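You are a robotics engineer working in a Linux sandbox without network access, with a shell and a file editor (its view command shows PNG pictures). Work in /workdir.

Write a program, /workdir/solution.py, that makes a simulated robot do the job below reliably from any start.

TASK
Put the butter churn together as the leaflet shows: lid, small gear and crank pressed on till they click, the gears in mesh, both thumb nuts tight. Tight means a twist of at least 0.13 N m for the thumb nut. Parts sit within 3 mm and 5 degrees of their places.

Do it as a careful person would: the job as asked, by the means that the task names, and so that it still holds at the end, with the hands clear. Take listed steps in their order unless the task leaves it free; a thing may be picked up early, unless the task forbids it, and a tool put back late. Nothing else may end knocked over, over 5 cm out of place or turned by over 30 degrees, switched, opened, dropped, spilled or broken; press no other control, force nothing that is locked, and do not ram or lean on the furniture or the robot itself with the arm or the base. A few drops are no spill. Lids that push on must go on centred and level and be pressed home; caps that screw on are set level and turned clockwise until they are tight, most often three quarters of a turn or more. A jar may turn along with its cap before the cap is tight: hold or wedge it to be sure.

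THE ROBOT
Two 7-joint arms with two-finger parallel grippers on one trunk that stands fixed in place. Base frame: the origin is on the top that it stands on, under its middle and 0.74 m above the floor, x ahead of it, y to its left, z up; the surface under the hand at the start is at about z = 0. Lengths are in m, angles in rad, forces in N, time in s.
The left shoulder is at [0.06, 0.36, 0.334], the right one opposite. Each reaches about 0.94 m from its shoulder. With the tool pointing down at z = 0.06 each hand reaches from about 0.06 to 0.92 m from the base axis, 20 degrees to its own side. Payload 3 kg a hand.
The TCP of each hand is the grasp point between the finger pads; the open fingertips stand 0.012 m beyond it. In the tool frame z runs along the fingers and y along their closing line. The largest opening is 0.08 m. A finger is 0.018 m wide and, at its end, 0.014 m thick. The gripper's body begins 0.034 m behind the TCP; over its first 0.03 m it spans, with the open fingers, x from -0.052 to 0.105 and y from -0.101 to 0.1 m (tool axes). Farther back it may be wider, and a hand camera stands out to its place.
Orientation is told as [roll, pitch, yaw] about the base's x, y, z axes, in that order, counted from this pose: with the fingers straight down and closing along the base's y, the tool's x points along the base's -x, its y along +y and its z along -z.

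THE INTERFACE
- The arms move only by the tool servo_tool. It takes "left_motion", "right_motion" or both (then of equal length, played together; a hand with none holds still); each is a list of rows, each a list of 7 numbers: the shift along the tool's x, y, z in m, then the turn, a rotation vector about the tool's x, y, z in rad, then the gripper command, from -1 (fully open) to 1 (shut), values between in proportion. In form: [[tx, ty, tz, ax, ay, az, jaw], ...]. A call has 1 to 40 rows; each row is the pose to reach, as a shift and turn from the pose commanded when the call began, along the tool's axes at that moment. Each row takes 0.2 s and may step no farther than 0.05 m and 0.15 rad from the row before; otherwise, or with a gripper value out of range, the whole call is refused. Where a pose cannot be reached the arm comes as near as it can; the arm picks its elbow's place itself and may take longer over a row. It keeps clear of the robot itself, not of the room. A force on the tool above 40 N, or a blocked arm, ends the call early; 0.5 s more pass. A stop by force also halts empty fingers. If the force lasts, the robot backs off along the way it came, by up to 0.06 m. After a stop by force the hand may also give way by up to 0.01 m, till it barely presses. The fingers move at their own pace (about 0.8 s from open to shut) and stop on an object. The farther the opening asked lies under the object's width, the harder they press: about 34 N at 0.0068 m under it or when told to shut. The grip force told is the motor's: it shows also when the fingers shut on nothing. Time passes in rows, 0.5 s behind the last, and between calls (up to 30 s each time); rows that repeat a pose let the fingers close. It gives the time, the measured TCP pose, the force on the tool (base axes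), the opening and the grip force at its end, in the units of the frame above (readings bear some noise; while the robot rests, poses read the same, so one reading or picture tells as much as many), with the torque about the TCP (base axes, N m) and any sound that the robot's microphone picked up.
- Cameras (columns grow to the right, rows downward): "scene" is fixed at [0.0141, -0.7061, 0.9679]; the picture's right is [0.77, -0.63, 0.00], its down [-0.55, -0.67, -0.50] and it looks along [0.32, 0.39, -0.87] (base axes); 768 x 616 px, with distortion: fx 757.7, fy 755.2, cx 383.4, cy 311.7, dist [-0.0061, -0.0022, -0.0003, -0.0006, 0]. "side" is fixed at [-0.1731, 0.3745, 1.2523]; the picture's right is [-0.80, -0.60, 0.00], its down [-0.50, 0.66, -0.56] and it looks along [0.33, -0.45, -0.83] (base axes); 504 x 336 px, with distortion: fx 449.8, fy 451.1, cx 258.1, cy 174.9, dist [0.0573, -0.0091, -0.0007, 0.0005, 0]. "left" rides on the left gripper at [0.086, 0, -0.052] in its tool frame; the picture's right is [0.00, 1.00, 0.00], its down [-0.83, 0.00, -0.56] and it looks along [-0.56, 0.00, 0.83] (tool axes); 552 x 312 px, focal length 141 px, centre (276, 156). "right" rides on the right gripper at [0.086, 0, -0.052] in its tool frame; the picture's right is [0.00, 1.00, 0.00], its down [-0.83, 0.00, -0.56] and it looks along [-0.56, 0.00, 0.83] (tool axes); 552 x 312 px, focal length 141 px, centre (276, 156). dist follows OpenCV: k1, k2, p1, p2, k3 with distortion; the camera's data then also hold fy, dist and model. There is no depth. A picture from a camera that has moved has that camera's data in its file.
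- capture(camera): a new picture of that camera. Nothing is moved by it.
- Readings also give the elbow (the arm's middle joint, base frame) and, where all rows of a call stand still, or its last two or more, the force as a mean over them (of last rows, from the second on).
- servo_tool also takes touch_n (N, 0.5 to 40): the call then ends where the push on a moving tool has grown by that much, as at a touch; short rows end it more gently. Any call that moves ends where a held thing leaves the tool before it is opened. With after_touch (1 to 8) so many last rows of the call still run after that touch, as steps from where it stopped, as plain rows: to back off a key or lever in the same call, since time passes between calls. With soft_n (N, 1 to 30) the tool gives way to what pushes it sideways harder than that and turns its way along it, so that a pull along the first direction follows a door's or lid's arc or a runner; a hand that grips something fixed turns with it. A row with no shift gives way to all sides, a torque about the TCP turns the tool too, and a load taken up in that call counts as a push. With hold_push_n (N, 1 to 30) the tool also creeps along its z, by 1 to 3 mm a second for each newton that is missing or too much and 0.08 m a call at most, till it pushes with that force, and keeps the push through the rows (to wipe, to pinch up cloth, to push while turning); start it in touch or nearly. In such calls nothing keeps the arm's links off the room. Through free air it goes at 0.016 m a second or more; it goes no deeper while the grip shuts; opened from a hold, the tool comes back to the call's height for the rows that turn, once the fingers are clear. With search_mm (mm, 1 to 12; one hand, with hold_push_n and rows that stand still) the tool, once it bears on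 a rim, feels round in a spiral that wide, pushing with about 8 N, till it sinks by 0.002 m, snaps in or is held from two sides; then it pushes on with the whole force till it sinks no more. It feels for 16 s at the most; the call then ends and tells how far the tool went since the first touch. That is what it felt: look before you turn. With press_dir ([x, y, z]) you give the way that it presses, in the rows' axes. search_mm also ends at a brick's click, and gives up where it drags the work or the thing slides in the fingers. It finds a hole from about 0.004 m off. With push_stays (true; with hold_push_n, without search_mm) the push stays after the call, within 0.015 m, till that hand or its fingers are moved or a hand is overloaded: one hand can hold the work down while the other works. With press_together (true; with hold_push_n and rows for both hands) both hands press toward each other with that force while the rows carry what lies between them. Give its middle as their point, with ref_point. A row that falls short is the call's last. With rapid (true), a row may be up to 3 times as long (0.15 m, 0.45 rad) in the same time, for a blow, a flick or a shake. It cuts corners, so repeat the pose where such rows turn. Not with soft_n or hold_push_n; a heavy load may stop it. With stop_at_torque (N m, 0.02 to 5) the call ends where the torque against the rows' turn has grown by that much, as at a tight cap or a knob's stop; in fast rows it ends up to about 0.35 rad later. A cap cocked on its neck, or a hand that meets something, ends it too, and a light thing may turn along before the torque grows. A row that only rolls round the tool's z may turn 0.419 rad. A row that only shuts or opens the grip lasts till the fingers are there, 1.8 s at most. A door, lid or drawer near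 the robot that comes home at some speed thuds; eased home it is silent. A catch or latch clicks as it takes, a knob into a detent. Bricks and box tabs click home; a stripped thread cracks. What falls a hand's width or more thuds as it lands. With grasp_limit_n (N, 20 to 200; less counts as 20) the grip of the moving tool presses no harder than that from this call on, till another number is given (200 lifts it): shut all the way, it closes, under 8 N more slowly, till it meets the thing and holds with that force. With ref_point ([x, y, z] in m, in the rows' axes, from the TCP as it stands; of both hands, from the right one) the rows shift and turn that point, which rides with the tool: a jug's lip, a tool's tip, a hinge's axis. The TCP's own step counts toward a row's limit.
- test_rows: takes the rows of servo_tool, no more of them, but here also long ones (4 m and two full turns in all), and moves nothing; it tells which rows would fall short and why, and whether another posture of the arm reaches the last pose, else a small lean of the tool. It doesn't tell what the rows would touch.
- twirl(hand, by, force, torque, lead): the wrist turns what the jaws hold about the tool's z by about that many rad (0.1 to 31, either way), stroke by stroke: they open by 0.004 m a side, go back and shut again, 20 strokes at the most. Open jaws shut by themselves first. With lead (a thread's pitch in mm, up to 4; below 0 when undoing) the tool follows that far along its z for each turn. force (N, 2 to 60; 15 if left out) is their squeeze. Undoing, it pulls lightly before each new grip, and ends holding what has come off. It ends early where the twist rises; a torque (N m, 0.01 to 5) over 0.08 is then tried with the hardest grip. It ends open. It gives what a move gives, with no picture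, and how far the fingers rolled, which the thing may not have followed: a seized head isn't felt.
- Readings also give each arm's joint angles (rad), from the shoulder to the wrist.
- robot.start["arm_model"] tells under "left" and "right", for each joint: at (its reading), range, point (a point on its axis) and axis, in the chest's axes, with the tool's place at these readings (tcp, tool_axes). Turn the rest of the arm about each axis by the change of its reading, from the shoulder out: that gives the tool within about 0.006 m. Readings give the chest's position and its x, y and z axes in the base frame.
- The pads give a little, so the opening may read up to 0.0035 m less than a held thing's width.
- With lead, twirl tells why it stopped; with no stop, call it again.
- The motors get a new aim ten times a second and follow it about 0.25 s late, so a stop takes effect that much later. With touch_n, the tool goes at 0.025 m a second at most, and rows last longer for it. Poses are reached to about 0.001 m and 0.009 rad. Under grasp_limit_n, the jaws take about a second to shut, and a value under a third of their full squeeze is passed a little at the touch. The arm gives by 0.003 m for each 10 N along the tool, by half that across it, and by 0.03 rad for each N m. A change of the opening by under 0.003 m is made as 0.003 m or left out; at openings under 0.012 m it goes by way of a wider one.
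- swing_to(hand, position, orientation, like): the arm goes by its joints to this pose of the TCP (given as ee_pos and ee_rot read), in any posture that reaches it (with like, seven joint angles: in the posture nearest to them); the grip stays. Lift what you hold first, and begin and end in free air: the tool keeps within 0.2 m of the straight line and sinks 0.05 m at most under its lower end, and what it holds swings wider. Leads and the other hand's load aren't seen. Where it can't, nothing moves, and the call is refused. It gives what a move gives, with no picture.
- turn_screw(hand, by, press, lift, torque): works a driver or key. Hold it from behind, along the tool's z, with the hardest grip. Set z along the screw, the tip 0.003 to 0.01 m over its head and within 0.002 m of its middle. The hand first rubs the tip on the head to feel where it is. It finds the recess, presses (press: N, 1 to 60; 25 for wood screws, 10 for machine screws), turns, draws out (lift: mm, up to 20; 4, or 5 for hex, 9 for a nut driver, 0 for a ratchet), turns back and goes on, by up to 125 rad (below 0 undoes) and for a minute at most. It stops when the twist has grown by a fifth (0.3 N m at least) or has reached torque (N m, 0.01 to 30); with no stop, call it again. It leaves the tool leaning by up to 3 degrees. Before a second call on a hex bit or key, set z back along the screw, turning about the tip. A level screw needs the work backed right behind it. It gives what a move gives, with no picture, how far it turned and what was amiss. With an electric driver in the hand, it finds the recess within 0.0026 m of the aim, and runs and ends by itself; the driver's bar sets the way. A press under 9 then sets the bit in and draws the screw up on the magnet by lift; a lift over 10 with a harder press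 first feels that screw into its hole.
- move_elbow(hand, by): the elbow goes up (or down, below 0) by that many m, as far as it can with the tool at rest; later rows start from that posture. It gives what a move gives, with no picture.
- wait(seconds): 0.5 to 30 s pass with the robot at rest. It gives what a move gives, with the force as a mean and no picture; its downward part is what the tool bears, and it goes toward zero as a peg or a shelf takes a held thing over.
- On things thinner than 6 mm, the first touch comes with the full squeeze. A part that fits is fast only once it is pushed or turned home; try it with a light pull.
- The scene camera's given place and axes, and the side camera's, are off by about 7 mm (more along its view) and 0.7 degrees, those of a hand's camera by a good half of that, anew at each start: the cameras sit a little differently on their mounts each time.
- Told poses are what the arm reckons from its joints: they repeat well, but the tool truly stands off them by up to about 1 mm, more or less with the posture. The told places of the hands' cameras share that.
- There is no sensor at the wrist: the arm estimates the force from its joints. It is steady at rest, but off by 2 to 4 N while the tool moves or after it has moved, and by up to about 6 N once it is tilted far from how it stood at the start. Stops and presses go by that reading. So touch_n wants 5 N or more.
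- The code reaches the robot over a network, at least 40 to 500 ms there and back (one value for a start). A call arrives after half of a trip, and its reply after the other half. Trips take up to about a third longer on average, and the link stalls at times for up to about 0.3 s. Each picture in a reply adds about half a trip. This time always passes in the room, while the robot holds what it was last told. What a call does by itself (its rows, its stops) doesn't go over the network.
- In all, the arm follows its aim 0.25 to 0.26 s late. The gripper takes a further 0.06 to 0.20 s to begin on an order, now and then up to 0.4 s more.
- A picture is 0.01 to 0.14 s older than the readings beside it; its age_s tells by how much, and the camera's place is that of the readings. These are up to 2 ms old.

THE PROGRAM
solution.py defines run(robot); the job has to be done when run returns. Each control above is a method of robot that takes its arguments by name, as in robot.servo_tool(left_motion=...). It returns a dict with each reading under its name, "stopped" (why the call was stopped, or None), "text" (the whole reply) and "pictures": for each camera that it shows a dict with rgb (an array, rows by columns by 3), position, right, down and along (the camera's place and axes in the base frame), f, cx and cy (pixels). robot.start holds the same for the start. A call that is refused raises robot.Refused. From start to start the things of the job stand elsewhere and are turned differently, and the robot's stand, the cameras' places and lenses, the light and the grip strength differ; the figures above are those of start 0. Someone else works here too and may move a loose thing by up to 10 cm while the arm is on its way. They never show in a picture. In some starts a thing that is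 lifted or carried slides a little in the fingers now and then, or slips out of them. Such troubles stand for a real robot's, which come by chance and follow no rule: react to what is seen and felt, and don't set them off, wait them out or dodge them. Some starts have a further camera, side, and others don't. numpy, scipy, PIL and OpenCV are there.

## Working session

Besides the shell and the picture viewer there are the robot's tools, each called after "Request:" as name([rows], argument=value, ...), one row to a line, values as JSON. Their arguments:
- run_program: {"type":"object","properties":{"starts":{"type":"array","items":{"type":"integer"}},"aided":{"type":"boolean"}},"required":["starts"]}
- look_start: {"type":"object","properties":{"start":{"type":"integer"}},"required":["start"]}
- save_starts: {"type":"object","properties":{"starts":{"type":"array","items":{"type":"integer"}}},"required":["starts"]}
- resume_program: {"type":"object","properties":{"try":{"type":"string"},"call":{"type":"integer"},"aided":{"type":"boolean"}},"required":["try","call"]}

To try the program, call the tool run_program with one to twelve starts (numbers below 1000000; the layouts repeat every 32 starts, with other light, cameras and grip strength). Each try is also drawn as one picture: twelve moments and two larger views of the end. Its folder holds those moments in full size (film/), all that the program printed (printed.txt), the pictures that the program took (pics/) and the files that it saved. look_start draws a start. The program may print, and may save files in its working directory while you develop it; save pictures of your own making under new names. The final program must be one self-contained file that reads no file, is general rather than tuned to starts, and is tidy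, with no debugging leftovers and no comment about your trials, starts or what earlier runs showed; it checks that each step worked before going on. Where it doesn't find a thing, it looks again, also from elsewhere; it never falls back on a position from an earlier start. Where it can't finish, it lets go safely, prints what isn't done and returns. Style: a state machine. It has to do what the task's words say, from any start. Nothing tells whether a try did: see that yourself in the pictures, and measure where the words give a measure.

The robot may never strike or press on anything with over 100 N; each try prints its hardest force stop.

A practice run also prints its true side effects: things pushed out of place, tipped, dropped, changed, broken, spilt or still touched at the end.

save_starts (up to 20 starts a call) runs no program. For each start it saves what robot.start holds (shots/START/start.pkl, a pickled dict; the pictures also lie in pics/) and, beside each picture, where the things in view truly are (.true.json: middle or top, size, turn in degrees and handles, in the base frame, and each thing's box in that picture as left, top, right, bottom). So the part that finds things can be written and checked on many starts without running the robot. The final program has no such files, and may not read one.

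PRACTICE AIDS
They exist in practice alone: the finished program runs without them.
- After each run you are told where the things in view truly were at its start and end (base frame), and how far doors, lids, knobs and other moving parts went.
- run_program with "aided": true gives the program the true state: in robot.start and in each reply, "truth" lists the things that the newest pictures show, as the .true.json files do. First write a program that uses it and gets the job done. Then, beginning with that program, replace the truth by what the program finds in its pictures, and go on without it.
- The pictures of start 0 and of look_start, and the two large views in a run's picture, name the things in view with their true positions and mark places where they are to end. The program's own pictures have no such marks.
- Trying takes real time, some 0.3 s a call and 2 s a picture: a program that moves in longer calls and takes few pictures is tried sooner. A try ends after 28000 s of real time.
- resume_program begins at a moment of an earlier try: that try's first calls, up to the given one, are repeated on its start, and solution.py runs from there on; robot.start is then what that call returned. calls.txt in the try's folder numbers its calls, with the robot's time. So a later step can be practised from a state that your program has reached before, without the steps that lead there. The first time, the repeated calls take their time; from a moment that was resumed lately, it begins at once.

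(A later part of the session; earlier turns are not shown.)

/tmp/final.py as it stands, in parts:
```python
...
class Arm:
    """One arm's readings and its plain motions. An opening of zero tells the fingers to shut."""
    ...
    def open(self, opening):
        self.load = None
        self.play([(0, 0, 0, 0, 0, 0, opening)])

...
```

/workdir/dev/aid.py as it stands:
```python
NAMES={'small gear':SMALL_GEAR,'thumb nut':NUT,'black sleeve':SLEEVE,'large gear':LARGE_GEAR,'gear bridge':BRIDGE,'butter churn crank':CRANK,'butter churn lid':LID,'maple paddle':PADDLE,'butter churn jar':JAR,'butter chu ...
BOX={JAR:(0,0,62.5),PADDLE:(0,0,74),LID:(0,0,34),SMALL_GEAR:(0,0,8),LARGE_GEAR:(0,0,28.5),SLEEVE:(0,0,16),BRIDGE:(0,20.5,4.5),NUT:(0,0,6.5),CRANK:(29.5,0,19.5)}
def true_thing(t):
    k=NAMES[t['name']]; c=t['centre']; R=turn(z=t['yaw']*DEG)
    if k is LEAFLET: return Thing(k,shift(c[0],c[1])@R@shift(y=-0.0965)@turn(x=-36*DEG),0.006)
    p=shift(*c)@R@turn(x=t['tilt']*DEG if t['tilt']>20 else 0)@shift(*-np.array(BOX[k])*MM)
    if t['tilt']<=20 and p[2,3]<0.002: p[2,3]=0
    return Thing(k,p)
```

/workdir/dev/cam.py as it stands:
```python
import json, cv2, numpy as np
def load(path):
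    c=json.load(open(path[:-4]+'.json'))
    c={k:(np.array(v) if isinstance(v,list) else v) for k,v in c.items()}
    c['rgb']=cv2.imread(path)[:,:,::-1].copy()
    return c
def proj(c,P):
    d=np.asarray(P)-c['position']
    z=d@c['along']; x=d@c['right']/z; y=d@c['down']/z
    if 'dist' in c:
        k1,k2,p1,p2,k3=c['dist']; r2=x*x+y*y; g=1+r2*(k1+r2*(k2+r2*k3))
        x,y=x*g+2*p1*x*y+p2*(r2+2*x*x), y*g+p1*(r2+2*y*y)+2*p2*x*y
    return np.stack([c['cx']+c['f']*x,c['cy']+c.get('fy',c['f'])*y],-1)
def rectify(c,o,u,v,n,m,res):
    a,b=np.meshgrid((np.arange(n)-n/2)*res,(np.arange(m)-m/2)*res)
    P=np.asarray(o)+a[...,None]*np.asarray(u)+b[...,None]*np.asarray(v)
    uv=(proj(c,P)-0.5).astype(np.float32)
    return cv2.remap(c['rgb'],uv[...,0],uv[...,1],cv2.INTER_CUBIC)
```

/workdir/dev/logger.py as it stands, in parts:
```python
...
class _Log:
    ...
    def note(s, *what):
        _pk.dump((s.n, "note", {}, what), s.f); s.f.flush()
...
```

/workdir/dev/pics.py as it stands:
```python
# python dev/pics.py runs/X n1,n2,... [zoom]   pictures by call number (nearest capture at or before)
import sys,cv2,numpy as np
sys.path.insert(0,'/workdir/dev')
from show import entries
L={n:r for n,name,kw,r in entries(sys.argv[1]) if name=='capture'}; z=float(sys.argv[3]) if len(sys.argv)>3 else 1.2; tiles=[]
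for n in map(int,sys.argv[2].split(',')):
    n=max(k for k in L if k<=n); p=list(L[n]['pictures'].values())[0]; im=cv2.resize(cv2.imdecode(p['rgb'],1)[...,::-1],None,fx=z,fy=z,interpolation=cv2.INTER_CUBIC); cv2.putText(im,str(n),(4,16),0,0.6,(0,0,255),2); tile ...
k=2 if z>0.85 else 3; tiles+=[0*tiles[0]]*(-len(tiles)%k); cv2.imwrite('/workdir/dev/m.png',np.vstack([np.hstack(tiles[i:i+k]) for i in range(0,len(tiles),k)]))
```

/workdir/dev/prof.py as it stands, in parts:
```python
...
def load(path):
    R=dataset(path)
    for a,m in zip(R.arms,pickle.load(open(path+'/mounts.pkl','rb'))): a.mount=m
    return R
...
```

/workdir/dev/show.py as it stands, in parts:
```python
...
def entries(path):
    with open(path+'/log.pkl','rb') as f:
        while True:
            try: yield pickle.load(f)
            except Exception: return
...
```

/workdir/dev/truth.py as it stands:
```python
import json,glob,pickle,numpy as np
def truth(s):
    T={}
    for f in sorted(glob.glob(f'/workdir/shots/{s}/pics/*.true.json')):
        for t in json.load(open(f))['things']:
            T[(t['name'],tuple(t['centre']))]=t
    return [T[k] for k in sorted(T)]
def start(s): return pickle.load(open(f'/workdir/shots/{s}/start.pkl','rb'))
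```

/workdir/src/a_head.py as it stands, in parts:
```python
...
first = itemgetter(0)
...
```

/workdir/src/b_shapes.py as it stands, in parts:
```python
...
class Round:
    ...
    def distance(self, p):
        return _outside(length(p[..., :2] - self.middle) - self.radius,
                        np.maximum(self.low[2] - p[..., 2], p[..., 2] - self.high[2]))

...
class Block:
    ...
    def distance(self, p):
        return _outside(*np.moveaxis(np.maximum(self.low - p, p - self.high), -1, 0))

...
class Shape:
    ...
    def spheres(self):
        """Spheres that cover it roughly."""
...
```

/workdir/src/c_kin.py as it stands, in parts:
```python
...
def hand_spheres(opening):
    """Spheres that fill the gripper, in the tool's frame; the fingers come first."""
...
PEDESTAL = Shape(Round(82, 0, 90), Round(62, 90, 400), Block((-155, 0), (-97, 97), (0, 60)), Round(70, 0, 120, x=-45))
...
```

```bash
cd /workdir; export OMP_NUM_THREADS=1; python - <<'E'
import sys,numpy as np
sys.path.insert(0,'dev')
from show import entries
np.set_printoptions(precision=3,suppress=True,linewidth=200)
for n,name,kw,r in entries('runs/033_start224'):
    if name=='note': continue
    if 766<=n<=776 and name!='capture':
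        rows=kw.get('left_motion',[])
        print(n,name,np.array(rows[-1]) if rows else '',len(rows),np.array(r['left_joint angles']),np.array(r['left_ee_pos'])*1e3, [l for l in r['text'].splitlines() if 'reach' in l or 'short' in l])
    if n==770: print(r['right_joint angles'], r['right_ee_pos'], r['right_elbow'], r['left_elbow'])
E
python dev/pics.py runs/033_start224 747,768 1; ls runs/033_start224 runs/033_start224/film
```

```text
766 servo_tool [0.    0.    0.004 0.    0.    2.094 1.   ] 9 [ 0.944  0.593  0.429  1.667 -0.291  0.937 -2.129] [ 235.7 -297.1  187.5] []
767 servo_tool [0.    0.    0.    0.    0.    0.    0.087] 1 [ 0.949  0.599  0.428  1.656 -0.293  0.946 -2.128] [ 235.5 -298.2  186.9] []
768 servo_tool [ 0.     0.    -0.004  0.     0.     0.     0.087] 1 [ 0.941  0.586  0.431  1.676 -0.291  0.939 -2.129] [ 236.2 -294.3  187.9] []
770 servo_tool [-0.004  0.004  0.     0.004 -0.004 -0.151  0.087] 3 [ 0.948  0.586  0.426  1.676 -0.288  0.939 -2.096] [ 233.9 -294.6  187.6] ['left hand out of reach, approached as far as the arm can: row 2 (row 2: the arm would meet the other arm; short by 0.005 m and 0.122 rad)']
[-2.133, 0.066, -0.239, 1.234, 0.016, 1.84, -0.014] [-0.3211, -0.7412, 0.6198] [-0.01, -0.4351, 0.6439] [0.1709, 0.1471, 0.5559]
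771 servo_tool [-0.002  0.003  0.     0.002 -0.004 -0.118  0.087] 2 [ 0.948  0.586  0.426  1.676 -0.288  0.939 -2.096] [ 233.9 -294.6  187.6] ['left hand out of reach, approached as far as the arm can: row 1 (row 1: the arm would meet the other arm; short by 0.004 m and 0.122 rad)']
772 servo_tool [-0.002  0.003  0.     0.002 -0.004 -0.118  0.087] 2 [ 0.948  0.586  0.426  1.676 -0.288  0.939 -2.096] [ 233.9 -294.6  187.6] ['left hand out of reach, approached as far as the arm can: row 1 (row 1: the arm would meet the other arm; short by 0.004 m and 0.122 rad)']
773 wait  0 [ 0.948  0.586  0.426  1.676 -0.288  0.939 -2.096] [ 233.9 -294.6  187.6] []
774 servo_tool [ 0.     0.     0.     0.     0.     0.    -0.238] 1 [ 0.948  0.586  0.426  1.676 -0.288  0.939 -2.096] [ 233.9 -294.6  187.6] []
775 servo_tool [ 0.     0.    -0.073 -0.    -0.     0.    -0.238] 2 [ 0.948  0.586  0.426  1.676 -0.288  0.939 -2.096] [ 233.9 -294.6  187.6] ['left hand out of reach, approached as far as the arm can: row 1 (row 1: the arm would meet the other arm; short by 0.036 m and 0.0 rad)']
776 wait  0 [ 0.948  0.586  0.426  1.676 -0.288  0.939 -2.096] [ 233.9 -294.6  187.6] []
runs/033_start224:
calls.txt
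film
film.png
log.pkl
pics
printed.txt
solution.py

runs/033_start224/film:
00_0s.png
01_36s.png
02_101s.png
03_134s.png
04_219s.png
05_306s.png
06_428s.png
07_604s.png
08_828s.png
09_972s.png
10_1136s.png
11_1321s.png
```

```bash
cd /workdir; export OMP_NUM_THREADS=1; cat dev/load.py dev/ds.py | head -80; cat dev/mk.sh dev/final.sh dev/plantest.py dev/pt.sh
```

```text
import os,sys,glob,time,pickle; sys.path.insert(0,'/workdir/dev')
for f in sorted(glob.glob('/workdir/src/[a-i]_*.py')): exec(compile(open(f).read(),f,'exec'))
exec(open('/workdir/dev/aid.py').read())
from truth import truth,start
from cam import proj
np.set_printoptions(precision=3,suppress=True,linewidth=200)
class Fake:
    def __init__(s,k): s.start=start(k)
def sheet(tiles,n,name='/workdir/dev/m.png'):
    tiles=list(tiles)+[0*tiles[0]]*(-len(tiles)%n)
    cv2.imwrite(name,np.vstack([np.hstack(tiles[i:i+n]) for i in range(0,len(tiles),n)]))
exec(open('/workdir/dev/runlog.py').read())
def DEBUG(*w): pass
exec(open('/workdir/dev/load.py').read())
import show
def dataset(path):
    """Replay with calibrated mounts; each view has .state, .done and .things (true)."""
    R=Replay(path); notes=[(e[0],e[3]) for e in R.log if e[1]=='note']
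    ms=[w for n,w in notes if w[1]=='mounts']
    if not ms:
        job=Job(Tape(path)); job.start(); job.survey(); ms=[(0,0,[a.mount for a in job.room.arms])]
    for a,m in zip(R.arms,ms[0][2]): a.mount=m
    for v in R.views:
        v.state,v.done=[w[2:4] for n,w in notes if w[1]=='state' and n<v.n][-1]; v.things=[true_thing(t) for t in v.truth or []]; v.load=[]
    return R
def overlay(v,things,centre,half=60,z=5):
    c=np.clip(v.project(centre),half,v.size-half).astype(int)-half
    im=cv2.resize(v.rgb[c[1]:c[1]+2*half,c[0]:c[0]+2*half,::-1],None,fx=z,fy=z,interpolation=cv2.INTER_CUBIC)
    for t in things:
        for p in (v.project(outline(v,t,[o for o in things if o is not t])[:,:3])-c)*z: cv2.circle(im,(int(p[0]),int(p[1])),1,(255,0,255),-1)
    return im
def why(room,arm,q,opening=None):
    c,r=arm.chain.spheres(q,hand_spheres(opening) if opening else arm.carried()); c=c[0]; other=room.other(arm); out=[]
    for k,(n,o) in enumerate(room.walls()): d=o-c@n-r; out.append((d.min(),f'wall{k}',d.argmin()))
    d=c[:,2]-r-room.floor; d[:15]=9; out.append((d.min(),'floor',d.argmin()))
    for th,name in [(t,t.kind.name) for t in room.things]+list(zip(room.fixtures,('mast','pedL','pedR')))+[(other.body(other.parked,0.08) if opening else other.body(other.posture,other.gap),'other')]:
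        d=th.kind.distance(th.pose,c)-r-th.margin
        if th.pose is arm.chain.foot: d[:15]=9
        out.append((d.min(),name,d.argmin()))
    return [(float(round(a*1e3,1)),b,int(c)) for a,b,c in sorted(out)[:3]]
cd /workdir; cat src/[a-i]_*.py dev/logger.py > solution.py; python -m pyflakes solution.py 2>/dev/null || python -c "import ast;ast.parse(open('solution.py').read())"
cd /workdir; cat src/[a-i]_*.py | grep -v DEBUG > ${1:-solution.py}; python -c "import ast;ast.parse(open('${1:-solution.py}').read())"
import os,sys,glob,time,pickle; sys.path.insert(0,'/workdir/dev')
for f in ['a_head','b_shapes','c_kin','d_arm','e_room','f_plan']: exec(compile(open(f'/workdir/src/{f}.py').read(),f,'exec'))
exec(open('/workdir/dev/aid.py').read())
from truth import truth,start
class Fake:
    def __init__(s,k): s.start=start(k)
loose=lambda room,kind:[t for t in room.things if t.kind is kind]
def table_of(s):
    lf=[t for t in truth(s) if 'leaflet' in t['name']][0]
    return pickle.load(open('/workdir/dev/tables.pkl','rb'))[s]
def go(room,arm,q,state):
    other=room.arms[1-room.arms.index(arm)]
    n=0
    if np.abs(other.posture-other.parked).max()>1e-6:
        n+=len(room.route(other,other.parked)); other.posture=other.parked
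    try: r=room.route(arm,q)
    except Trouble: print('noroute',arm.name,why(room,arm,arm.posture,arm.gap),why(room,arm,q,arm.gap),arm.posture.round(2),q.round(2)); raise
    arm.trail+=[arm.posture]+r[:-1]; arm.posture=q; return len(r)
def why(room,arm,q,opening):
    c,r=arm.chain.spheres(q,hand_spheres(opening)); c=c[0]; other=room.arms[1-room.arms.index(arm)]; out=[]
    for k,(n,o) in enumerate(room.walls()): d=o-c@n-r; out.append((d.min(),f'wall{k}',d.argmin()))
    d=c[:,2]-r; out.append((d.min(),'floor',d.argmin()))
    for th,name in [(t,t.kind.name) for t in room.things]+list(zip(room.fixtures,('mast','pedL','pedR')))+[(other.body(other.parked,0.08),'other')]:
        d=th.kind.distance(th.pose,c)-r-th.margin
        if th.pose is arm.chain.foot: d[:15]=9
        out.append((d.min(),name,d.argmin()))
    return [(round(a*1e3,1),b,int(c)) for a,b,c in sorted(out)[:3]]
def diagnose(room,kind):
  for th in loose(room,kind):
    th.margin=0.0005
    for arm in room.arms:
      for grip in kind.grips:
        R=[]
        for yaw in grasp_yaws(th,grip):
            for lean in np.arange(-30,61,15)*DEG:
                T=grasp_pose(th,grip,yaw,lean)[None]; q,ok=arm.chain.solve(T,arm.chain.guess(T,0))
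                if ok[0]: w=why(room,arm,q,grip.width*MM+SPARE); R.append((min(w[0][0],1),round(yaw/DEG),round(lean/DEG),round(float(arm.chain.slack(q)[0]),2),w))
        R.sort(key=lambda r:-r[0]+abs(r[2])*1e-3); print(kind.name,th.pose[:3,3].round(3),arm.name,len(R))
        for r in R[:3]: print('   ',str(r[1:]).replace('np.float64',''))
def diagfit(room,P,step):
    th=Thing(step.kind,np.eye(4)); print('churn',room.churn.pose[:3,3].round(3))
    for arm in room.arms:
      for grip in step.kind.grips:
        if not grip.fits: continue
        R=[]
        for yaw in grasp_yaws(th,grip)[::12 if grip.across is None else 1]:
          for seat,_ in P.seats(step):
            for sw in (0,0.5,-0.5):
              W=[]
              for rise in (0,(step.entry-step.seat[2])*MM+LOOK_RISE):
                T=(shift(z=rise)@seat@grasp_pose(th,grip,yaw,0))[None]; q,ok=arm.chain.solve(T,arm.chain.guess(T,sw))
                W.append((why(room,arm,q,grip.width*MM+SPARE)[0] if ok[0] else (-999,'ik',0),round(float(arm.chain.slack(q)[0]),2)))
              R.append((min(W[0][0][0],W[1][0][0]),round(heading(T[0]@DOWN)/DEG),sw,W))
        R.sort(key=lambda r:-r[0]); print('fit',arm.name)
        for r in R[:4]: print('   ',str(r[1:]).replace('np.float64',''))
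def disturb(room,step,rng):
    global out
    if rng.random()>0.5 and step.kind is not CRANK: return
    th=loose(room,step.kind)[0]
    for _ in range(50):
        a=rng.uniform(0,7); rest=th.kind.rests[rng.integers(len(th.kind.rests))]
        pose=shift(*th.centre[:2]+rng.uniform(0,0.1)*np.array([np.cos(a),np.sin(a)]))@turn(z=rng.uniform(0,7))@shift(*-apply(rest,th.kind.middle)[:2])@rest
        pts=apply(pose,th.kind.corners)
        if all(o.kind.distance(o.pose,pts).min()>0.02 for o in room.things+room.fixtures if o is not th) and (np.abs(apply(inverse(room.table.pose),pts))[:,:2]<room.table.kind.bounds.high[:2]-0.03).all():
            th.pose=pose; out+=f'*{tilt(pose)/DEG:.0f}'; return
for s in map(int,sys.argv[1:]):
    t0=time.time(); rb=Fake(s); arms=[Arm(rb,n) for n in ('left','right')]; room=Room(arms); P=Planner(room)
    (cx,cy,yaw,hx,hy)=table_of(s)
    room.table=Thing(Shape(Block((-hx/MM,hx/MM),(-hy/MM,hy/MM),(-30,0))),shift(cx,cy)@turn(z=yaw))
    room.floor=0
    room.things=[true_thing(t) for t in truth(s)]
    for a in arms[::-1]:
        T=a.pose.copy(); T[2,3]=max(T[2,3],0.36); a.parked=a.posture=a.chain.solve(T[None],a.posture)[0][0]
    jar=loose(room,JAR)[0]
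    for a in arms[::-1]:
        room.park(a,jar.pose[:3,3])
        try: room.route(a,a.parked)
        except Trouble: print(s,'no parking',a.name,why(room,a,a.posture,0.08),a.parked)
        if os.environ.get('WHY'): print(a.name,'parks',a.parked.round(2))
        a.posture=a.parked
    room.churn=jar; jar.margin=0.002
    out=f'{s}: park {[a.chain.tool(a.parked)[0,:3,3].round(2).tolist() for a in arms]} '
    try:
        for step in STEPS:
            if os.environ.get('RND'): disturb(room,step,np.random.default_rng([s,int(os.environ['RND']),[x is step for x in STEPS].index(True)]))
            for k in range(6):
                pick=P.choose(step,loose(room,step.kind)); arm=pick.lane.arm; th=pick.thing; direct=pick.direct
                arm.gap=pick.grip.width*MM+SPARE
                try: n1=go(room,arm,pick.lane.posture,0)
                except Trouble: room.barred.append(pick.lane); out+='X '; continue
                room.things.remove(th); arm.load=th; arm.hold=pick.hold; arm.grip=pick.grip
                if not direct:
                    g=np.random.default_rng([s,k]); arm.hold=shift(z=PAD_MIDDLE)@shift(*g.normal(size=3)*(1,0.2,0.7)*MM)@turn(*g.normal(size=3)*(0.5,2,1)*DEG)@shift(z=-PAD_MIDDLE)@arm.hold
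                lane=P.fitting(arm,step,pick.grip,arm.hold) if direct else P.way_on(step,arm); n2=go(room,arm,lane.posture,0); th.pose=lane.pose@arm.hold
                if direct:
                    if step.kind is LID: 
                        jar.pose=shift(*jar.pose[:3,3])@turn(z=heading(th.pose)); arm.pose=lane.pose; q=arm.posture; arm.posture=arm.chain.solve(lane.pose[None],q)[0][0]; lw=room.leeway; sl=P.way_out(arm); arm.posture=q; room.leeway=lw
                        if sl is not None: jar.pose=sl@jar.pose; out+=f'SLIDE{(sl[:2,3]*1e3).round()} '
                    jar.kind=churn_after([x is step for x in STEPS].index(True)+1)
                else: tl=tilt(th.pose); th.pose=th.kind.settle(th.pose)[0]; room.things.append(th)
                arm.load=None; ln=lambda T:f'{np.degrees(np.arctan2(T[2,0],-T[2,2])):.0f}'
                out+=f"{step.kind.name[:3]}{arm.name[0].upper()}"+('' if direct else f"~({ln(pick.lane.pose)},{ln(lane.pose)}:{tl/DEG:.0f})")+(f'[{lane.sweep:.1f}]' if lane.sweep else '')+(f'<{n1},{n2}>' if n1+n2>3 else '')+(f'!{room.leeway*1e3:.0f}' if room.leeway else '')+' '
                if direct: break
            else: out+='LOOP '; break
    except Trouble as e:
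        out+=f'FAIL {e} {[t.centre.round(3) for t in loose(room,step.kind)]}'
        if os.environ.get('WHY'): diagnose(room,step.kind) if os.environ['WHY']=='1' else diagfit(room,P,step)
    print(out,f'{time.time()-t0:.0f}s',flush=True)
export OMP_NUM_THREADS=1; cd /workdir
python dev/plantest.py $(seq 0 15) > /tmp/a.txt 2>&1 & python dev/plantest.py $(seq 16 31) > /tmp/b.txt 2>&1; wait; cat /tmp/a.txt /tmp/b.txt | sed 's/park.*\]\] //; s/np.float64//g'
```

View /workdir/runs/033_start224/film/11_1321s.png

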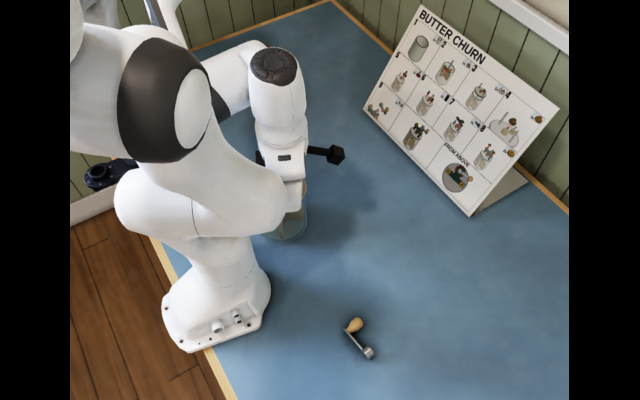

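```bash
cd /workdir; export OMP_NUM_THREADS=1; cat > dev/t37.py <<'E'
exec(open('/workdir/dev/load.py').read())
from show import entries
class F: pass
for path in sorted(sum([glob.glob('runs/'+p+'*') for p in sys.argv[1].split(',')],[])):
    if not os.path.exists(path+'/log.pkl'): continue
    best=[]; 
    for n,name,kw,r in entries(path):
        if name=='start':
            f=F(); f.start=r; arms=[Arm(f,k) for k in('left','right')]; continue
        if name in('note','capture') or 'left_ee_pos' not in r: continue
        a=arms[0 if 'left_motion' in kw or kw.get('hand')=='left' else 1]; o=arms[1-arms.index(a)]
        for x in arms: x.note(r)
        c,rad=a.chain.spheres(a.posture,hand_spheres(a.gap)); c2,rad2=o.chain.spheres(o.posture,hand_spheres(o.gap))
        D=cdist(c[0],c2[0])-rad[:,None]-rad2; i,j=np.unravel_index(D.argmin(),D.shape)
        dp=PEDESTAL.distance(o.chain.foot,c[0])-rad
        bad='would meet' in r['text']
        if bad or min(D.min(),dp.min())<0.04: best.append((bad,round(D.min()*1e3,1),int(i),int(j),round(dp.min()*1e3,1),int(dp.argmin()),n,a.name[0],[l.split('would meet')[1][:14] for l in r['text'].splitlines() if 'would meet' in l]))
    ok=[b for b in best if not b[0]]
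    print(path[5:],'okD',sorted(ok,key=lambda b:b[1])[:1],'okP',sorted(ok,key=lambda b:b[4])[:1],'BAD',[b for b in best if b[0]][:2]) if best else 0
E
timeout 550 python dev/t37.py 02,03 | sed 's/np.float64//g; s/False, //g; s/, \[\]//g'
```

```text
021_start37 okD [((31.0), 89, 4, (94.4), 80, 175, 'l')] okP [((34.0), 81, 4, (93.3), 80, 170, 'l')] BAD []
022_start32 okD [((33.9), 18, 2, (40.6), 18, 288, 'l')] okP [((42.5), 18, 5, (39.8), 18, 287, 'l')] BAD []
022_start35 okD [((11.7), 18, 1, (34.2), 18, 429, 'l')] okP [((29.0), 91, 4, (31.4), 81, 123, 'l')] BAD []
022_start37 okD [((26.4), 74, 4, (93.3), 74, 225, 'l')] okP [((37.1), 18, 4, (65.7), 52, 264, 'l')] BAD []
022_start40 okD [((-2.1), 18, 1, (36.0), 18, 205, 'l')] okP [((-2.1), 18, 1, (36.0), 18, 205, 'l')] BAD []
022_start51 okD [((15.1), 17, 4, (45.1), 18, 265, 'l')] okP [((58.8), 91, 4, (36.4), 81, 318, 'l')] BAD []
022_start60 okD [((21.7), 18, 4, (76.2), 18, 270, 'l')] okP [((33.4), 91, 4, (46.8), 81, 596, 'l')] BAD []
023_start67 okD [((10.2), 18, 0, (6.3), 18, 114, 'l')] okP [((10.2), 18, 0, (6.3), 18, 114, 'l')] BAD []
023_start68 okD [((26.4), 18, 4, (66.4), 18, 38, 'l')] okP [((29.4), 18, 4, (65.8), 18, 36, 'l')] BAD []
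023_start71 okD [((-6.9), 18, 1, (14.7), 18, 391, 'l')] okP [((-5.7), 18, 1, (14.2), 18, 393, 'l')] BAD []
023_start73 okD [((37.3), 74, 4, (97.3), 18, 83, 'l')] okP [((38.8), 74, 4, (97.2), 18, 82, 'l')] BAD []
023_start77 okD [((3.6), 18, 4, (53.9), 52, 610, 'l')] okP [((15.6), 18, 4, (46.8), 52, 613, 'l')] BAD [(True, (16.8), 18, 4, (50.2), 18, 451, 'l', [' the other arm']), (True, (15.6), 18, 4, (58.1), 18, 504, 'l', [' the other arm'])]
023_start78 okD [((14.8), 18, 4, (65.9), 18, 242, 'l')] okP [((62.6), 18, 4, (32.9), 81, 272, 'l')] BAD []
024_start102 okD [((14.9), 18, 4, (43.3), 81, 198, 'l')] okP [((45.8), 18, 4, (31.4), 81, 201, 'l')] BAD []
024_start108 okD [((25.5), 91, 4, (39.7), 51, 542, 'l')] okP [((42.5), 91, 4, (31.8), 80, 549, 'l')] BAD []
024_start90 okD [((23.8), 74, 4, (59.9), 74, 627, 'l')] okP [((30.7), 52, 0, (28.4), 74, 125, 'l')] BAD []
024_start93 okD [((24.1), 91, 22, (236.7), 18, 34, 'l')] okP [((27.9), 18, 4, (24.9), 18, 157, 'l')] BAD []
024_start97 okD [((25.1), 80, 0, (28.8), 80, 1477, 'l')] okP [((25.1), 80, 0, (28.8), 80, 1477, 'l')] BAD []
025_start102 okD [((37.8), 74, 4, (78.8), 74, 101, 'l')] okP [((38.4), 74, 4, (78.2), 74, 117, 'l')] BAD []
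026_start103 okD [((20.9), 18, 4, (28.0), 18, 90, 'l')] okP [((31.4), 83, 0, (19.6), 18, 389, 'l')] BAD []
026_start107 okD [((27.4), 18, 4, (69.2), 18, 227, 'l')] okP [((37.1), 18, 4, (69.1), 18, 229, 'l')] BAD []
026_start111 okD [((32.1), 18, 4, (89.7), 18, 199, 'l')] okP [((32.2), 18, 4, (80.3), 38, 99, 'r')] BAD []
026_start117 okD [((30.2), 74, 4, (64.5), 74, 122, 'r')] okP [((99.0), 91, 3, (39.4), 38, 173, 'l')] BAD []
026_start140 okD [((21.1), 18, 4, (67.6), 38, 460, 'l')] okP [((36.7), 18, 4, (62.7), 66, 465, 'l')] BAD []
027_start132 okD [((26.6), 65, 4, (76.1), 65, 499, 'r')] okP [((29.6), 74, 4, (60.0), 52, 720, 'l')] BAD []
027_start144 okD [((33.8), 18, 4, (37.7), 31, 596, 'r')] okP [((39.7), 18, 4, (30.2), 31, 594, 'r')] BAD [(True, (39.7), 18, 4, (32.3), 31, 591, 'r', [" the robot's b"]), (True, (39.7), 18, 4, (32.3), 31, 592, 'r', [" the robot's b"])]
027_start148 okD [((32.3), 74, 4, (56.4), 74, 606, 'l')] okP [((49.0), 91, 0, (39.0), 87, 618, 'l')] BAD []
027_start155 okD [((31.2), 91, 4, (49.4), 18, 645, 'l')] okP [((31.2), 91, 4, (49.4), 18, 645, 'l')] BAD []
027_start156 okD [((28.9), 52, 4, (79.8), 52, 142, 'r')] okP [((29.1), 86, 4, (67.5), 74, 287, 'r')] BAD []
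027_start159 okD [((39.2), 18, 4, (67.0), 38, 346, 'r')] okP [((39.2), 18, 4, (67.0), 38, 346, 'r')] BAD []
028_start111 okD [((32.7), 18, 4, (90.3), 18, 180, 'l')] okP [((37.7), 18, 4, (79.4), 38, 81, 'r')] BAD []
028_start117 okD [((28.8), 74, 4, (84.8), 74, 567, 'l')] okP [((37.0), 81, 4, (71.9), 38, 126, 'r')] BAD []
028_start161 okD [((23.6), 91, 51, (64.8), 81, 61, 'l')] okP [((27.4), 80, 0, (27.9), 80, 337, 'l')] BAD []
028_start174 okD [((28.4), 83, 4, (54.9), 83, 330, 'l')] okP [((28.4), 83, 4, (54.9), 83, 330, 'l')] BAD []
028_start186 okD [((20.7), 82, 3, (20.5), 81, 825, 'l')] okP [((27.2), 88, 3, (20.1), 82, 831, 'l')] BAD []
029_start117 okD [((23.7), 18, 4, (85.2), 18, 390, 'l')] okP [((38.4), 81, 4, (73.6), 38, 120, 'r')] BAD []
029_start169 okD [((24.6), 91, 4, (54.3), 18, 734, 'l')] okP [((24.6), 91, 4, (54.3), 18, 734, 'l')] BAD []
029_start194 okD [((22.1), 88, 4, (32.3), 18, 172, 'l')] okP [((22.1), 88, 4, (32.3), 18, 172, 'l')] BAD []
029_start202 okD [((18.4), 18, 4, (63.5), 18, 421, 'l')] okP [((111.4), 87, 0, (30.6), 51, 255, 'l')] BAD []
029_start210 okD [((35.9), 91, 4, (85.9), 83, 186, 'r')] okP [((35.9), 91, 4, (85.9), 83, 186, 'r')] BAD []
032_start10 okD [((28.9), 18, 4, (65.6), 18, 34, 'l')] okP [((30.2), 18, 4, (64.6), 18, 33, 'l')] BAD []
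033_start214 okD [((29.3), 81, 4, (51.6), 82, 185, 'l')] okP [((40.3), 91, 4, (32.7), 81, 191, 'l')] BAD []
033_start215 okD [((27.2), 74, 4, (65.1), 74, 222, 'l')] okP [((63.0), 91, 4, (37.2), 38, 228, 'l')] BAD []
033_start216 okD [((30.6), 82, 4, (59.9), 18, 232, 'l')] okP [((35.3), 91, 4, (41.5), 18, 235, 'l')] BAD []
033_start217 okD [((27.5), 4, 80, (570.9), 2, 405, 'r')] okP [((40.8), 87, 4, (33.9), 80, 399, 'l')] BAD []
033_start222 okD [((23.1), 91, 31, (84.5), 80, 172, 'l')] okP [((34.3), 80, 3, (33.7), 80, 173, 'l')] BAD []
033_start224 okD [((13.0), 87, 4, (43.9), 18, 767, 'l')] okP [((25.9), 86, 4, (26.4), 74, 764, 'l')] BAD [(True, (14.8), 87, 4, (46.5), 18, 770, 'l', [' the other arm']), (True, (14.8), 87, 4, (46.5), 18, 771, 'l', [' the other arm'])]
```

```bash
cd /workdir; export OMP_NUM_THREADS=1; cat > dev/t38.py <<'E'
import sys,glob,numpy as np
sys.path.insert(0,'/workdir/dev')
from show import entries
np.set_printoptions(precision=1,suppress=True,linewidth=220)
w=lambda a:(a+180)%360-180
for path in sorted(sum([glob.glob('runs/'+p+'*') for p in sys.argv[1].split(',')],[])):
    st=None; out=''
    for n,name,kw,r in entries(path):
        if name=='note':
            if r[1]=='state':
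                if st=='TIGHTEN': print(path[5:],out)
                st=r[2]; out=''; first=None
            continue
        if st!='TIGHTEN' or name=='capture': continue
        s='left' if 'left_motion' in kw or kw.get('hand')=='left' else 'right'
        rows=kw.get(s+'_motion',[]); p=np.array(r[s+'_ee_pos']); T=r.get('truth') or []
        nut=[t for t in T if t['name']=='thumb nut' and np.linalg.norm(t['centre']-p)<0.03]; br=[t for t in T if t['name']=='gear bridge']
        if nut and br:
            c=np.array(nut[0]['centre'][:2])*1e3
            if first is None: first=c,br[0]['yaw']
            if rows and rows[-1][6]==1 and rows[-1][5]>0.1: out+=f" {rows[-1][5]:.1f}:({(c-first[0])[0]:.0f},{(c-first[0])[1]:.0f},{w(br[0]['yaw']-first[1]):.0f}°)"
E
timeout 500 python dev/t38.py 033,029
```

```text
029_start117 
029_start117  4.2:(0,1,-1°) 4.2:(0,1,-1°) 4.2:(0,2,-2°) 0.3:(0,2,-1°) 4.2:(0,2,-1°) 0.3:(-1,2,-1°) 4.2:(-1,1,-1°) 0.3:(-1,1,-1°) 4.2:(-2,1,0°) 0.3:(-2,1,0°) 4.2:(-3,1,0°) 4.2:(-3,2,0°) 4.2:(-3,2,-1°) 4.2:(-3,3,-1°) 2.9:(-3,3,-2°) 0.3:(-3,4,-2°) 0.3:(-3,4,-2°) 0.3:(-4,4,-2°) 0.3:(-4,4,-2°) 0.3:(-4,5,-3°) 0.3:(-4,5,-3°) 0.3:(-4,5,-2°) 0.3:(-4,5,-2°) 0.3:(-5,5,-2°) 0.3:(-5,6,-2°) 0.3:(-5,6,-2°) 0.3:(-5,6,-3°) 0.1:(-5,6,-3°)
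029_start169  4.9:(-1,1,2°) 4.9:(-1,1,2°) 4.9:(-1,1,1°) 4.9:(-1,3,-1°) 4.9:(-1,3,-1°) 4.9:(-1,3,-1°) 4.5:(0,3,-2°) 0.3:(0,4,-2°) 0.3:(0,4,-2°) 0.3:(0,5,-3°) 0.3:(0,5,-4°) 0.3:(0,7,-5°) 0.3:(1,8,-6°) 0.3:(1,8,-7°) 0.3:(1,8,-7°) 0.3:(1,9,-7°) 0.3:(1,9,-7°) 0.3:(0,9,-7°) 0.3:(0,10,-8°) 0.3:(1,12,-10°) 0.3:(2,14,-13°) 0.1:(2,16,-15°) 0.3:(2,17,-17°)
029_start169  4.9:(0,0,0°) 4.9:(1,0,0°) 4.9:(1,0,0°) 4.9:(2,0,1°) 4.9:(2,0,1°) 4.9:(3,0,1°) 4.6:(4,0,2°) 0.3:(5,0,3°) 0.3:(5,0,3°) 0.3:(5,0,3°) 0.3:(6,0,3°) 0.3:(7,0,4°) 0.3:(8,0,5°) 0.3:(9,0,5°) 0.3:(9,0,6°) 0.3:(10,0,6°) 0.3:(10,0,6°) 0.3:(10,-1,6°) 0.1:(10,-1,6°) 0.1:(10,-1,6°)
029_start194  4.9:(-2,1,2°) 4.9:(-3,1,2°) 4.9:(-3,1,2°) 4.9:(-4,1,3°) 4.9:(-4,1,3°) 4.9:(-4,1,3°) 4.9:(-4,1,3°) 0.3:(-4,1,3°) 4.9:(-8,3,3°) 0.8:(-8,3,3°) 0.3:(-7,3,3°) 0.3:(-8,3,3°) 0.3:(-9,3,3°) 0.3:(-10,4,3°) 0.3:(-11,4,4°) 0.3:(-9,5,0°) 0.3:(-9,6,0°) 0.1:(-8,7,-2°) 0.3:(-9,7,-3°)
029_start194  3.9:(0,-1,-1°) 0.3:(1,-1,-1°) 3.9:(1,-2,-1°) 3.9:(1,-3,-1°) 3.9:(0,-3,-1°) 3.9:(0,-5,-2°) 3.9:(0,-6,-2°) 3.9:(1,-9,-5°) 3.9:(1,-11,-4°) 0.3:(1,-11,-4°) 3.9:(2,-12,-4°) 1.6:(2,-13,-4°) 0.3:(2,-13,-4°) 0.3:(2,-14,-4°) 0.3:(2,-14,-4°) 0.3:(2,-15,-5°) 0.3:(2,-16,-6°) 0.3:(0,-18,-7°) 0.3:(0,-18,-7°) 0.3:(0,-19,-8°) 0.3:(-1,-20,-8°) 0.1:(-2,-20,-9°)
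029_start202  3.9:(1,-1,0°) 3.9:(-1,-1,-1°) 3.9:(0,0,0°) 0.3:(0,-1,0°) 3.9:(1,-1,-3°) 3.9:(0,-2,-4°) 3.9:(-1,-2,-5°) 3.9:(0,0,-5°) 3.9:(1,-2,-4°) 0.3:(1,-3,-5°) 3.9:(0,-3,-6°) 1.7:(-1,-5,-7°) 0.3:(0,-6,-7°) 0.3:(0,-7,-7°) 0.3:(0,-7,-7°) 0.3:(0,-7,-7°) 0.3:(0,-7,-8°) 0.3:(-1,-8,-9°) 0.3:(-2,-9,-10°) 0.3:(-1,-11,-14°) 0.3:(0,-11,-18°) 0.1:(1,-13,-23°) 0.1:(3,-14,-31°) 0.1:(3,-14,-32°)
029_start202  4.9:(0,-1,0°) 4.9:(2,-1,-1°) 4.9:(2,0,-2°) 0.3:(3,0,-2°) 4.9:(3,0,-3°) 4.9:(4,0,-3°) 0.3:(5,0,-4°) 4.9:(6,1,-4°) 4.9:(7,1,-5°) 4.9:(8,1,-5°) 0.3:(9,2,-6°) 4.9:(11,3,-9°) 3.4:(14,3,-11°) 0.3:(15,4,-11°) 0.3:(15,5,-12°) 0.3:(15,5,-12°) 0.3:(15,5,-12°) 0.3:(16,6,-15°) 0.3:(18,7,-18°) 0.3:(18,7,-19°) 0.1:(19,7,-19°) 0.1:(19,8,-21°)
029_start209  4.2:(0,2,1°) 4.2:(0,2,1°) 4.2:(1,3,1°) 4.2:(1,3,2°) 4.2:(1,4,2°) 4.2:(2,5,3°) 4.2:(3,5,3°) 4.2:(3,6,3°) 2.8:(4,6,4°) 0.3:(4,7,4°) 0.3:(5,7,5°) 0.3:(5,8,5°) 0.3:(6,9,6°) 0.3:(7,9,6°) 0.3:(8,10,7°) 0.1:(8,10,7°)
029_start209  4.7:(0,0,-1°) 4.7:(-1,2,-2°) 4.7:(-1,3,-3°) 4.7:(-1,5,-4°) 4.7:(-1,6,-5°) 4.7:(-1,6,-5°) 4.7:(-1,7,-5°) 2.1:(-2,8,-6°) 0.3:(-2,8,-6°) 0.3:(-2,8,-6°) 0.3:(-2,8,-6°) 0.3:(-2,9,-6°) 0.3:(-3,10,-7°) 0.3:(-3,10,-8°) 0.3:(-3,10,-8°) 0.3:(-3,10,-8°) 0.3:(-3,12,-9°) 0.3:(-3,14,-11°) 0.3:(-2,16,-13°) 0.1:(-2,18,-15°)
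029_start210  3.9:(1,-1,-1°) 3.9:(1,0,0°) 3.9:(2,0,0°) 3.9:(2,0,-1°) 3.9:(2,-1,-1°) 3.9:(2,-1,-1°) 3.9:(2,-1,-1°) 0.3:(3,-3,-1°) 3.9:(2,-3,-3°) 0.3:(2,-4,-3°) 3.9:(2,-5,-6°) 3.9:(2,-6,-6°) 0.3:(2,-6,-6°) 0.3:(2,-7,-7°) 0.3:(2,-7,-7°) 0.3:(2,-8,-7°) 0.3:(2,-8,-7°) 0.3:(2,-8,-7°) 0.3:(3,-10,-7°) 0.3:(3,-9,-7°) 0.3:(3,-10,-8°) 0.3:(3,-10,-10°) 0.3:(3,-11,-12°) 0.1:(4,-12,-14°) 0.1:(3,-12,-15°)
029_start210  3.9:(-1,0,1°) 3.9:(-1,-1,1°) 3.9:(-1,-1,1°) 0.3:(-2,-1,1°) 3.9:(-4,-3,3°) 3.9:(-5,-3,4°) 0.3:(-5,-3,4°) 3.9:(-5,-4,4°) 3.9:(-5,-4,4°) 3.9:(-5,-4,4°) 3.9:(-5,-4,4°) 1.2:(-5,-4,4°) 0.3:(-6,-4,5°) 0.3:(-6,-4,5°) 0.3:(-6,-4,5°) 0.3:(-6,-4,4°) 0.3:(-6,-4,4°) 0.3:(-7,-4,5°) 0.3:(-8,-5,5°) 0.3:(-9,-5,6°) 0.3:(-9,-5,6°) 0.3:(-9,-5,6°) 0.3:(-10,-5,6°) 0.3:(-10,-4,7°) 0.3:(-10,-4,7°) 0.1:(-10,-4,7°) 0.1:(-10,-4,6°)
033_start215  4.9:(0,-1,1°) 0.3:(1,-2,2°) 4.9:(1,-3,3°) 4.9:(1,-4,4°) 0.3:(2,-5,4°) 4.9:(2,-6,5°) 4.9:(2,-6,5°) 4.9:(2,-6,5°) 0.3:(2,-6,6°) 4.9:(2,-7,6°) 0.3:(3,-9,7°) 4.9:(2,-9,8°) 3.5:(2,-10,8°) 0.3:(2,-10,8°) 2.0:(3,-11,9°) 0.3:(3,-13,10°) 0.3:(3,-12,10°) 0.3:(3,-13,10°) 0.3:(3,-12,11°) 0.3:(3,-13,11°) 0.3:(2,-13,11°) 0.3:(2,-13,11°) 0.3:(3,-13,9°) 0.3:(5,-12,-3°) 0.1:(7,-11,-10°) 0.3:(11,-10,-28°) 0.3:(12,-9,-32°) 0.3:(13,-10,-31°) 0.1:(16,-9,-37°) 0.3:(16,-9,-37°) 0.3:(16,-10,-36°)
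033_start215  4.9:(-1,3,1°) 4.9:(-2,4,1°) 4.9:(0,3,0°) 0.3:(0,3,0°) 4.9:(-2,6,2°) 0.3:(-1,6,2°) 4.9:(-1,7,2°) 4.9:(-1,7,1°) 4.9:(0,7,0°) 3.4:(4,4,-2°) 0.3:(4,5,-2°) 1.3:(5,5,-3°) 0.3:(6,4,-4°) 0.3:(7,3,-5°) 0.3:(7,3,-5°) 0.3:(8,3,-5°) 0.3:(9,2,-6°) 0.3:(9,3,-6°) 0.3:(9,3,-6°) 0.3:(9,3,-6°) 0.3:(9,3,-6°) 0.3:(9,3,-6°) 0.3:(9,3,-6°) 0.3:(10,3,-6°) 0.3:(11,3,-7°) 0.3:(11,3,-8°) 0.3:(13,3,-9°) 0.1:(14,1,-11°) 0.3:(15,0,-11°) 0.3:(15,-1,-12°) 0.1:(15,-1,-12°) 0.3:(16,-1,-13°)
033_start216  3.9:(0,0,0°) 0.3:(1,0,0°) 3.9:(1,0,0°) 3.9:(2,-2,-4°) 3.9:(3,-4,-4°) 3.9:(3,-5,-7°) 3.9:(3,-5,-8°) 3.9:(3,-5,-8°) 3.9:(3,-5,-8°) 3.9:(3,-5,-8°) 3.0:(3,-6,-8°) 0.3:(3,-6,-8°) 0.3:(3,-6,-8°) 0.3:(3,-6,-8°) 0.3:(3,-7,-9°) 0.3:(3,-7,-9°) 0.3:(3,-7,-9°) 0.3:(4,-7,-8°) 0.3:(5,-8,-9°) 0.3:(5,-8,-8°) 0.1:(5,-8,-10°) 0.3:(6,-9,-16°) 0.3:(8,-11,-22°)
033_start216  4.9:(0,1,0°) 4.9:(0,1,0°) 4.9:(0,1,0°) 4.9:(0,1,0°) 4.9:(1,1,0°) 4.9:(1,1,-1°) 4.9:(2,2,-1°) 0.7:(2,2,-1°) 0.3:(2,2,-2°) 0.3:(2,3,-2°) 0.3:(2,3,-2°) 0.3:(1,3,-2°) 0.3:(1,3,-2°) 0.3:(1,3,-2°) 0.3:(1,3,-2°) 0.3:(0,3,-1°) 0.3:(0,4,-3°) 0.1:(-1,5,-4°)
033_start217  4.5:(1,0,-1°) 4.5:(1,-2,-2°) 4.5:(1,-3,-3°) 4.5:(2,-4,-4°) 4.5:(2,-6,-5°) 4.5:(2,-7,-6°) 4.5:(2,-7,-7°) 3.4:(2,-8,-7°) 0.3:(3,-10,-10°) 0.3:(3,-12,-11°) 0.3:(3,-13,-12°) 0.3:(4,-15,-13°) 0.3:(4,-16,-15°) 0.3:(4,-18,-16°) 0.3:(4,-18,-17°) 0.3:(4,-18,-17°) 0.3:(5,-19,-17°) 0.3:(7,-20,-22°) 0.3:(9,-21,-28°) 0.3:(11,-24,-36°) 0.1:(13,-27,-43°) 0.3:(15,-30,-54°) 0.1:(15,-33,-61°) 0.3:(16,-37,-72°)
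033_start217  4.9:(1,0,0°) 4.9:(1,0,0°) 4.9:(1,0,0°) 4.9:(1,0,0°) 4.9:(0,0,0°) 0.3:(1,0,0°) 4.9:(0,0,0°) 4.4:(1,0,0°) 0.3:(0,0,1°) 0.3:(0,0,1°) 0.3:(0,0,1°) 0.3:(0,0,1°) 0.3:(0,1,1°) 0.3:(-1,1,2°) 0.3:(-1,1,2°) 0.3:(-1,2,2°) 0.3:(-1,2,2°) 0.3:(-1,2,2°) 0.3:(-1,2,1°) 0.3:(1,1,0°) 0.1:(2,1,-2°) 0.3:(2,1,-2°)
033_start222  4.2:(-1,-1,-1°) 4.2:(-1,-1,-1°) 4.2:(-1,-2,-1°) 4.2:(-2,-2,-1°) 4.2:(-2,-2,-2°) 0.3:(-1,-3,-1°) 0.3:(-1,-3,-2°) 4.2:(-2,-4,-3°) 4.2:(-1,-3,-3°) 4.2:(0,-3,-2°) 0.3:(0,-4,-2°) 4.2:(-1,-4,-3°) 0.8:(0,-4,-3°) 0.3:(-1,-5,-3°) 0.3:(-1,-5,-4°) 0.3:(-2,-5,-4°) 0.3:(-2,-6,-4°) 0.3:(-2,-6,-4°) 0.3:(-1,-7,-4°) 0.3:(-1,-8,-7°) 0.1:(0,-9,-10°) 0.3:(0,-10,-14°) 0.1:(0,-11,-16°) 0.3:(0,-13,-22°)
033_start222  4.9:(0,0,0°) 4.9:(0,0,0°) 4.9:(0,0,1°) 4.9:(0,0,1°) 4.9:(0,0,1°) 4.9:(-1,1,1°) 4.9:(-1,1,1°) 0.3:(-1,0,1°) 4.9:(-1,0,1°) 0.7:(-1,1,1°) 0.3:(-1,0,1°) 0.3:(-1,0,1°) 0.3:(-3,1,2°) 0.3:(-4,1,3°) 0.3:(-4,1,3°) 0.3:(-5,2,4°) 0.3:(-6,3,4°) 0.1:(-6,3,3°)
033_start224  4.7:(0,-1,0°) 4.7:(0,0,-1°) 4.7:(0,0,0°) 4.7:(0,0,-1°) 0.3:(-1,0,0°) 4.7:(0,-1,-1°) 0.3:(0,-1,-1°) 4.7:(3,-3,-4°) 4.7:(2,0,-2°) 4.7:(2,0,-2°) 0.3:(2,0,-2°) 0.3:(2,0,-3°) 0.3:(2,0,-2°) 0.3:(1,0,-2°) 0.3:(1,0,-2°) 0.3:(0,1,-1°) 0.3:(0,1,-1°) 0.3:(0,1,-1°) 0.3:(0,1,-2°) 0.1:(0,1,-2°) 0.1:(0,1,-2°)
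033_start224  2.1:(0,-3,0°) 2.1:(-4,-1,-3°) 2.1:(-8,-3,-6°)
```

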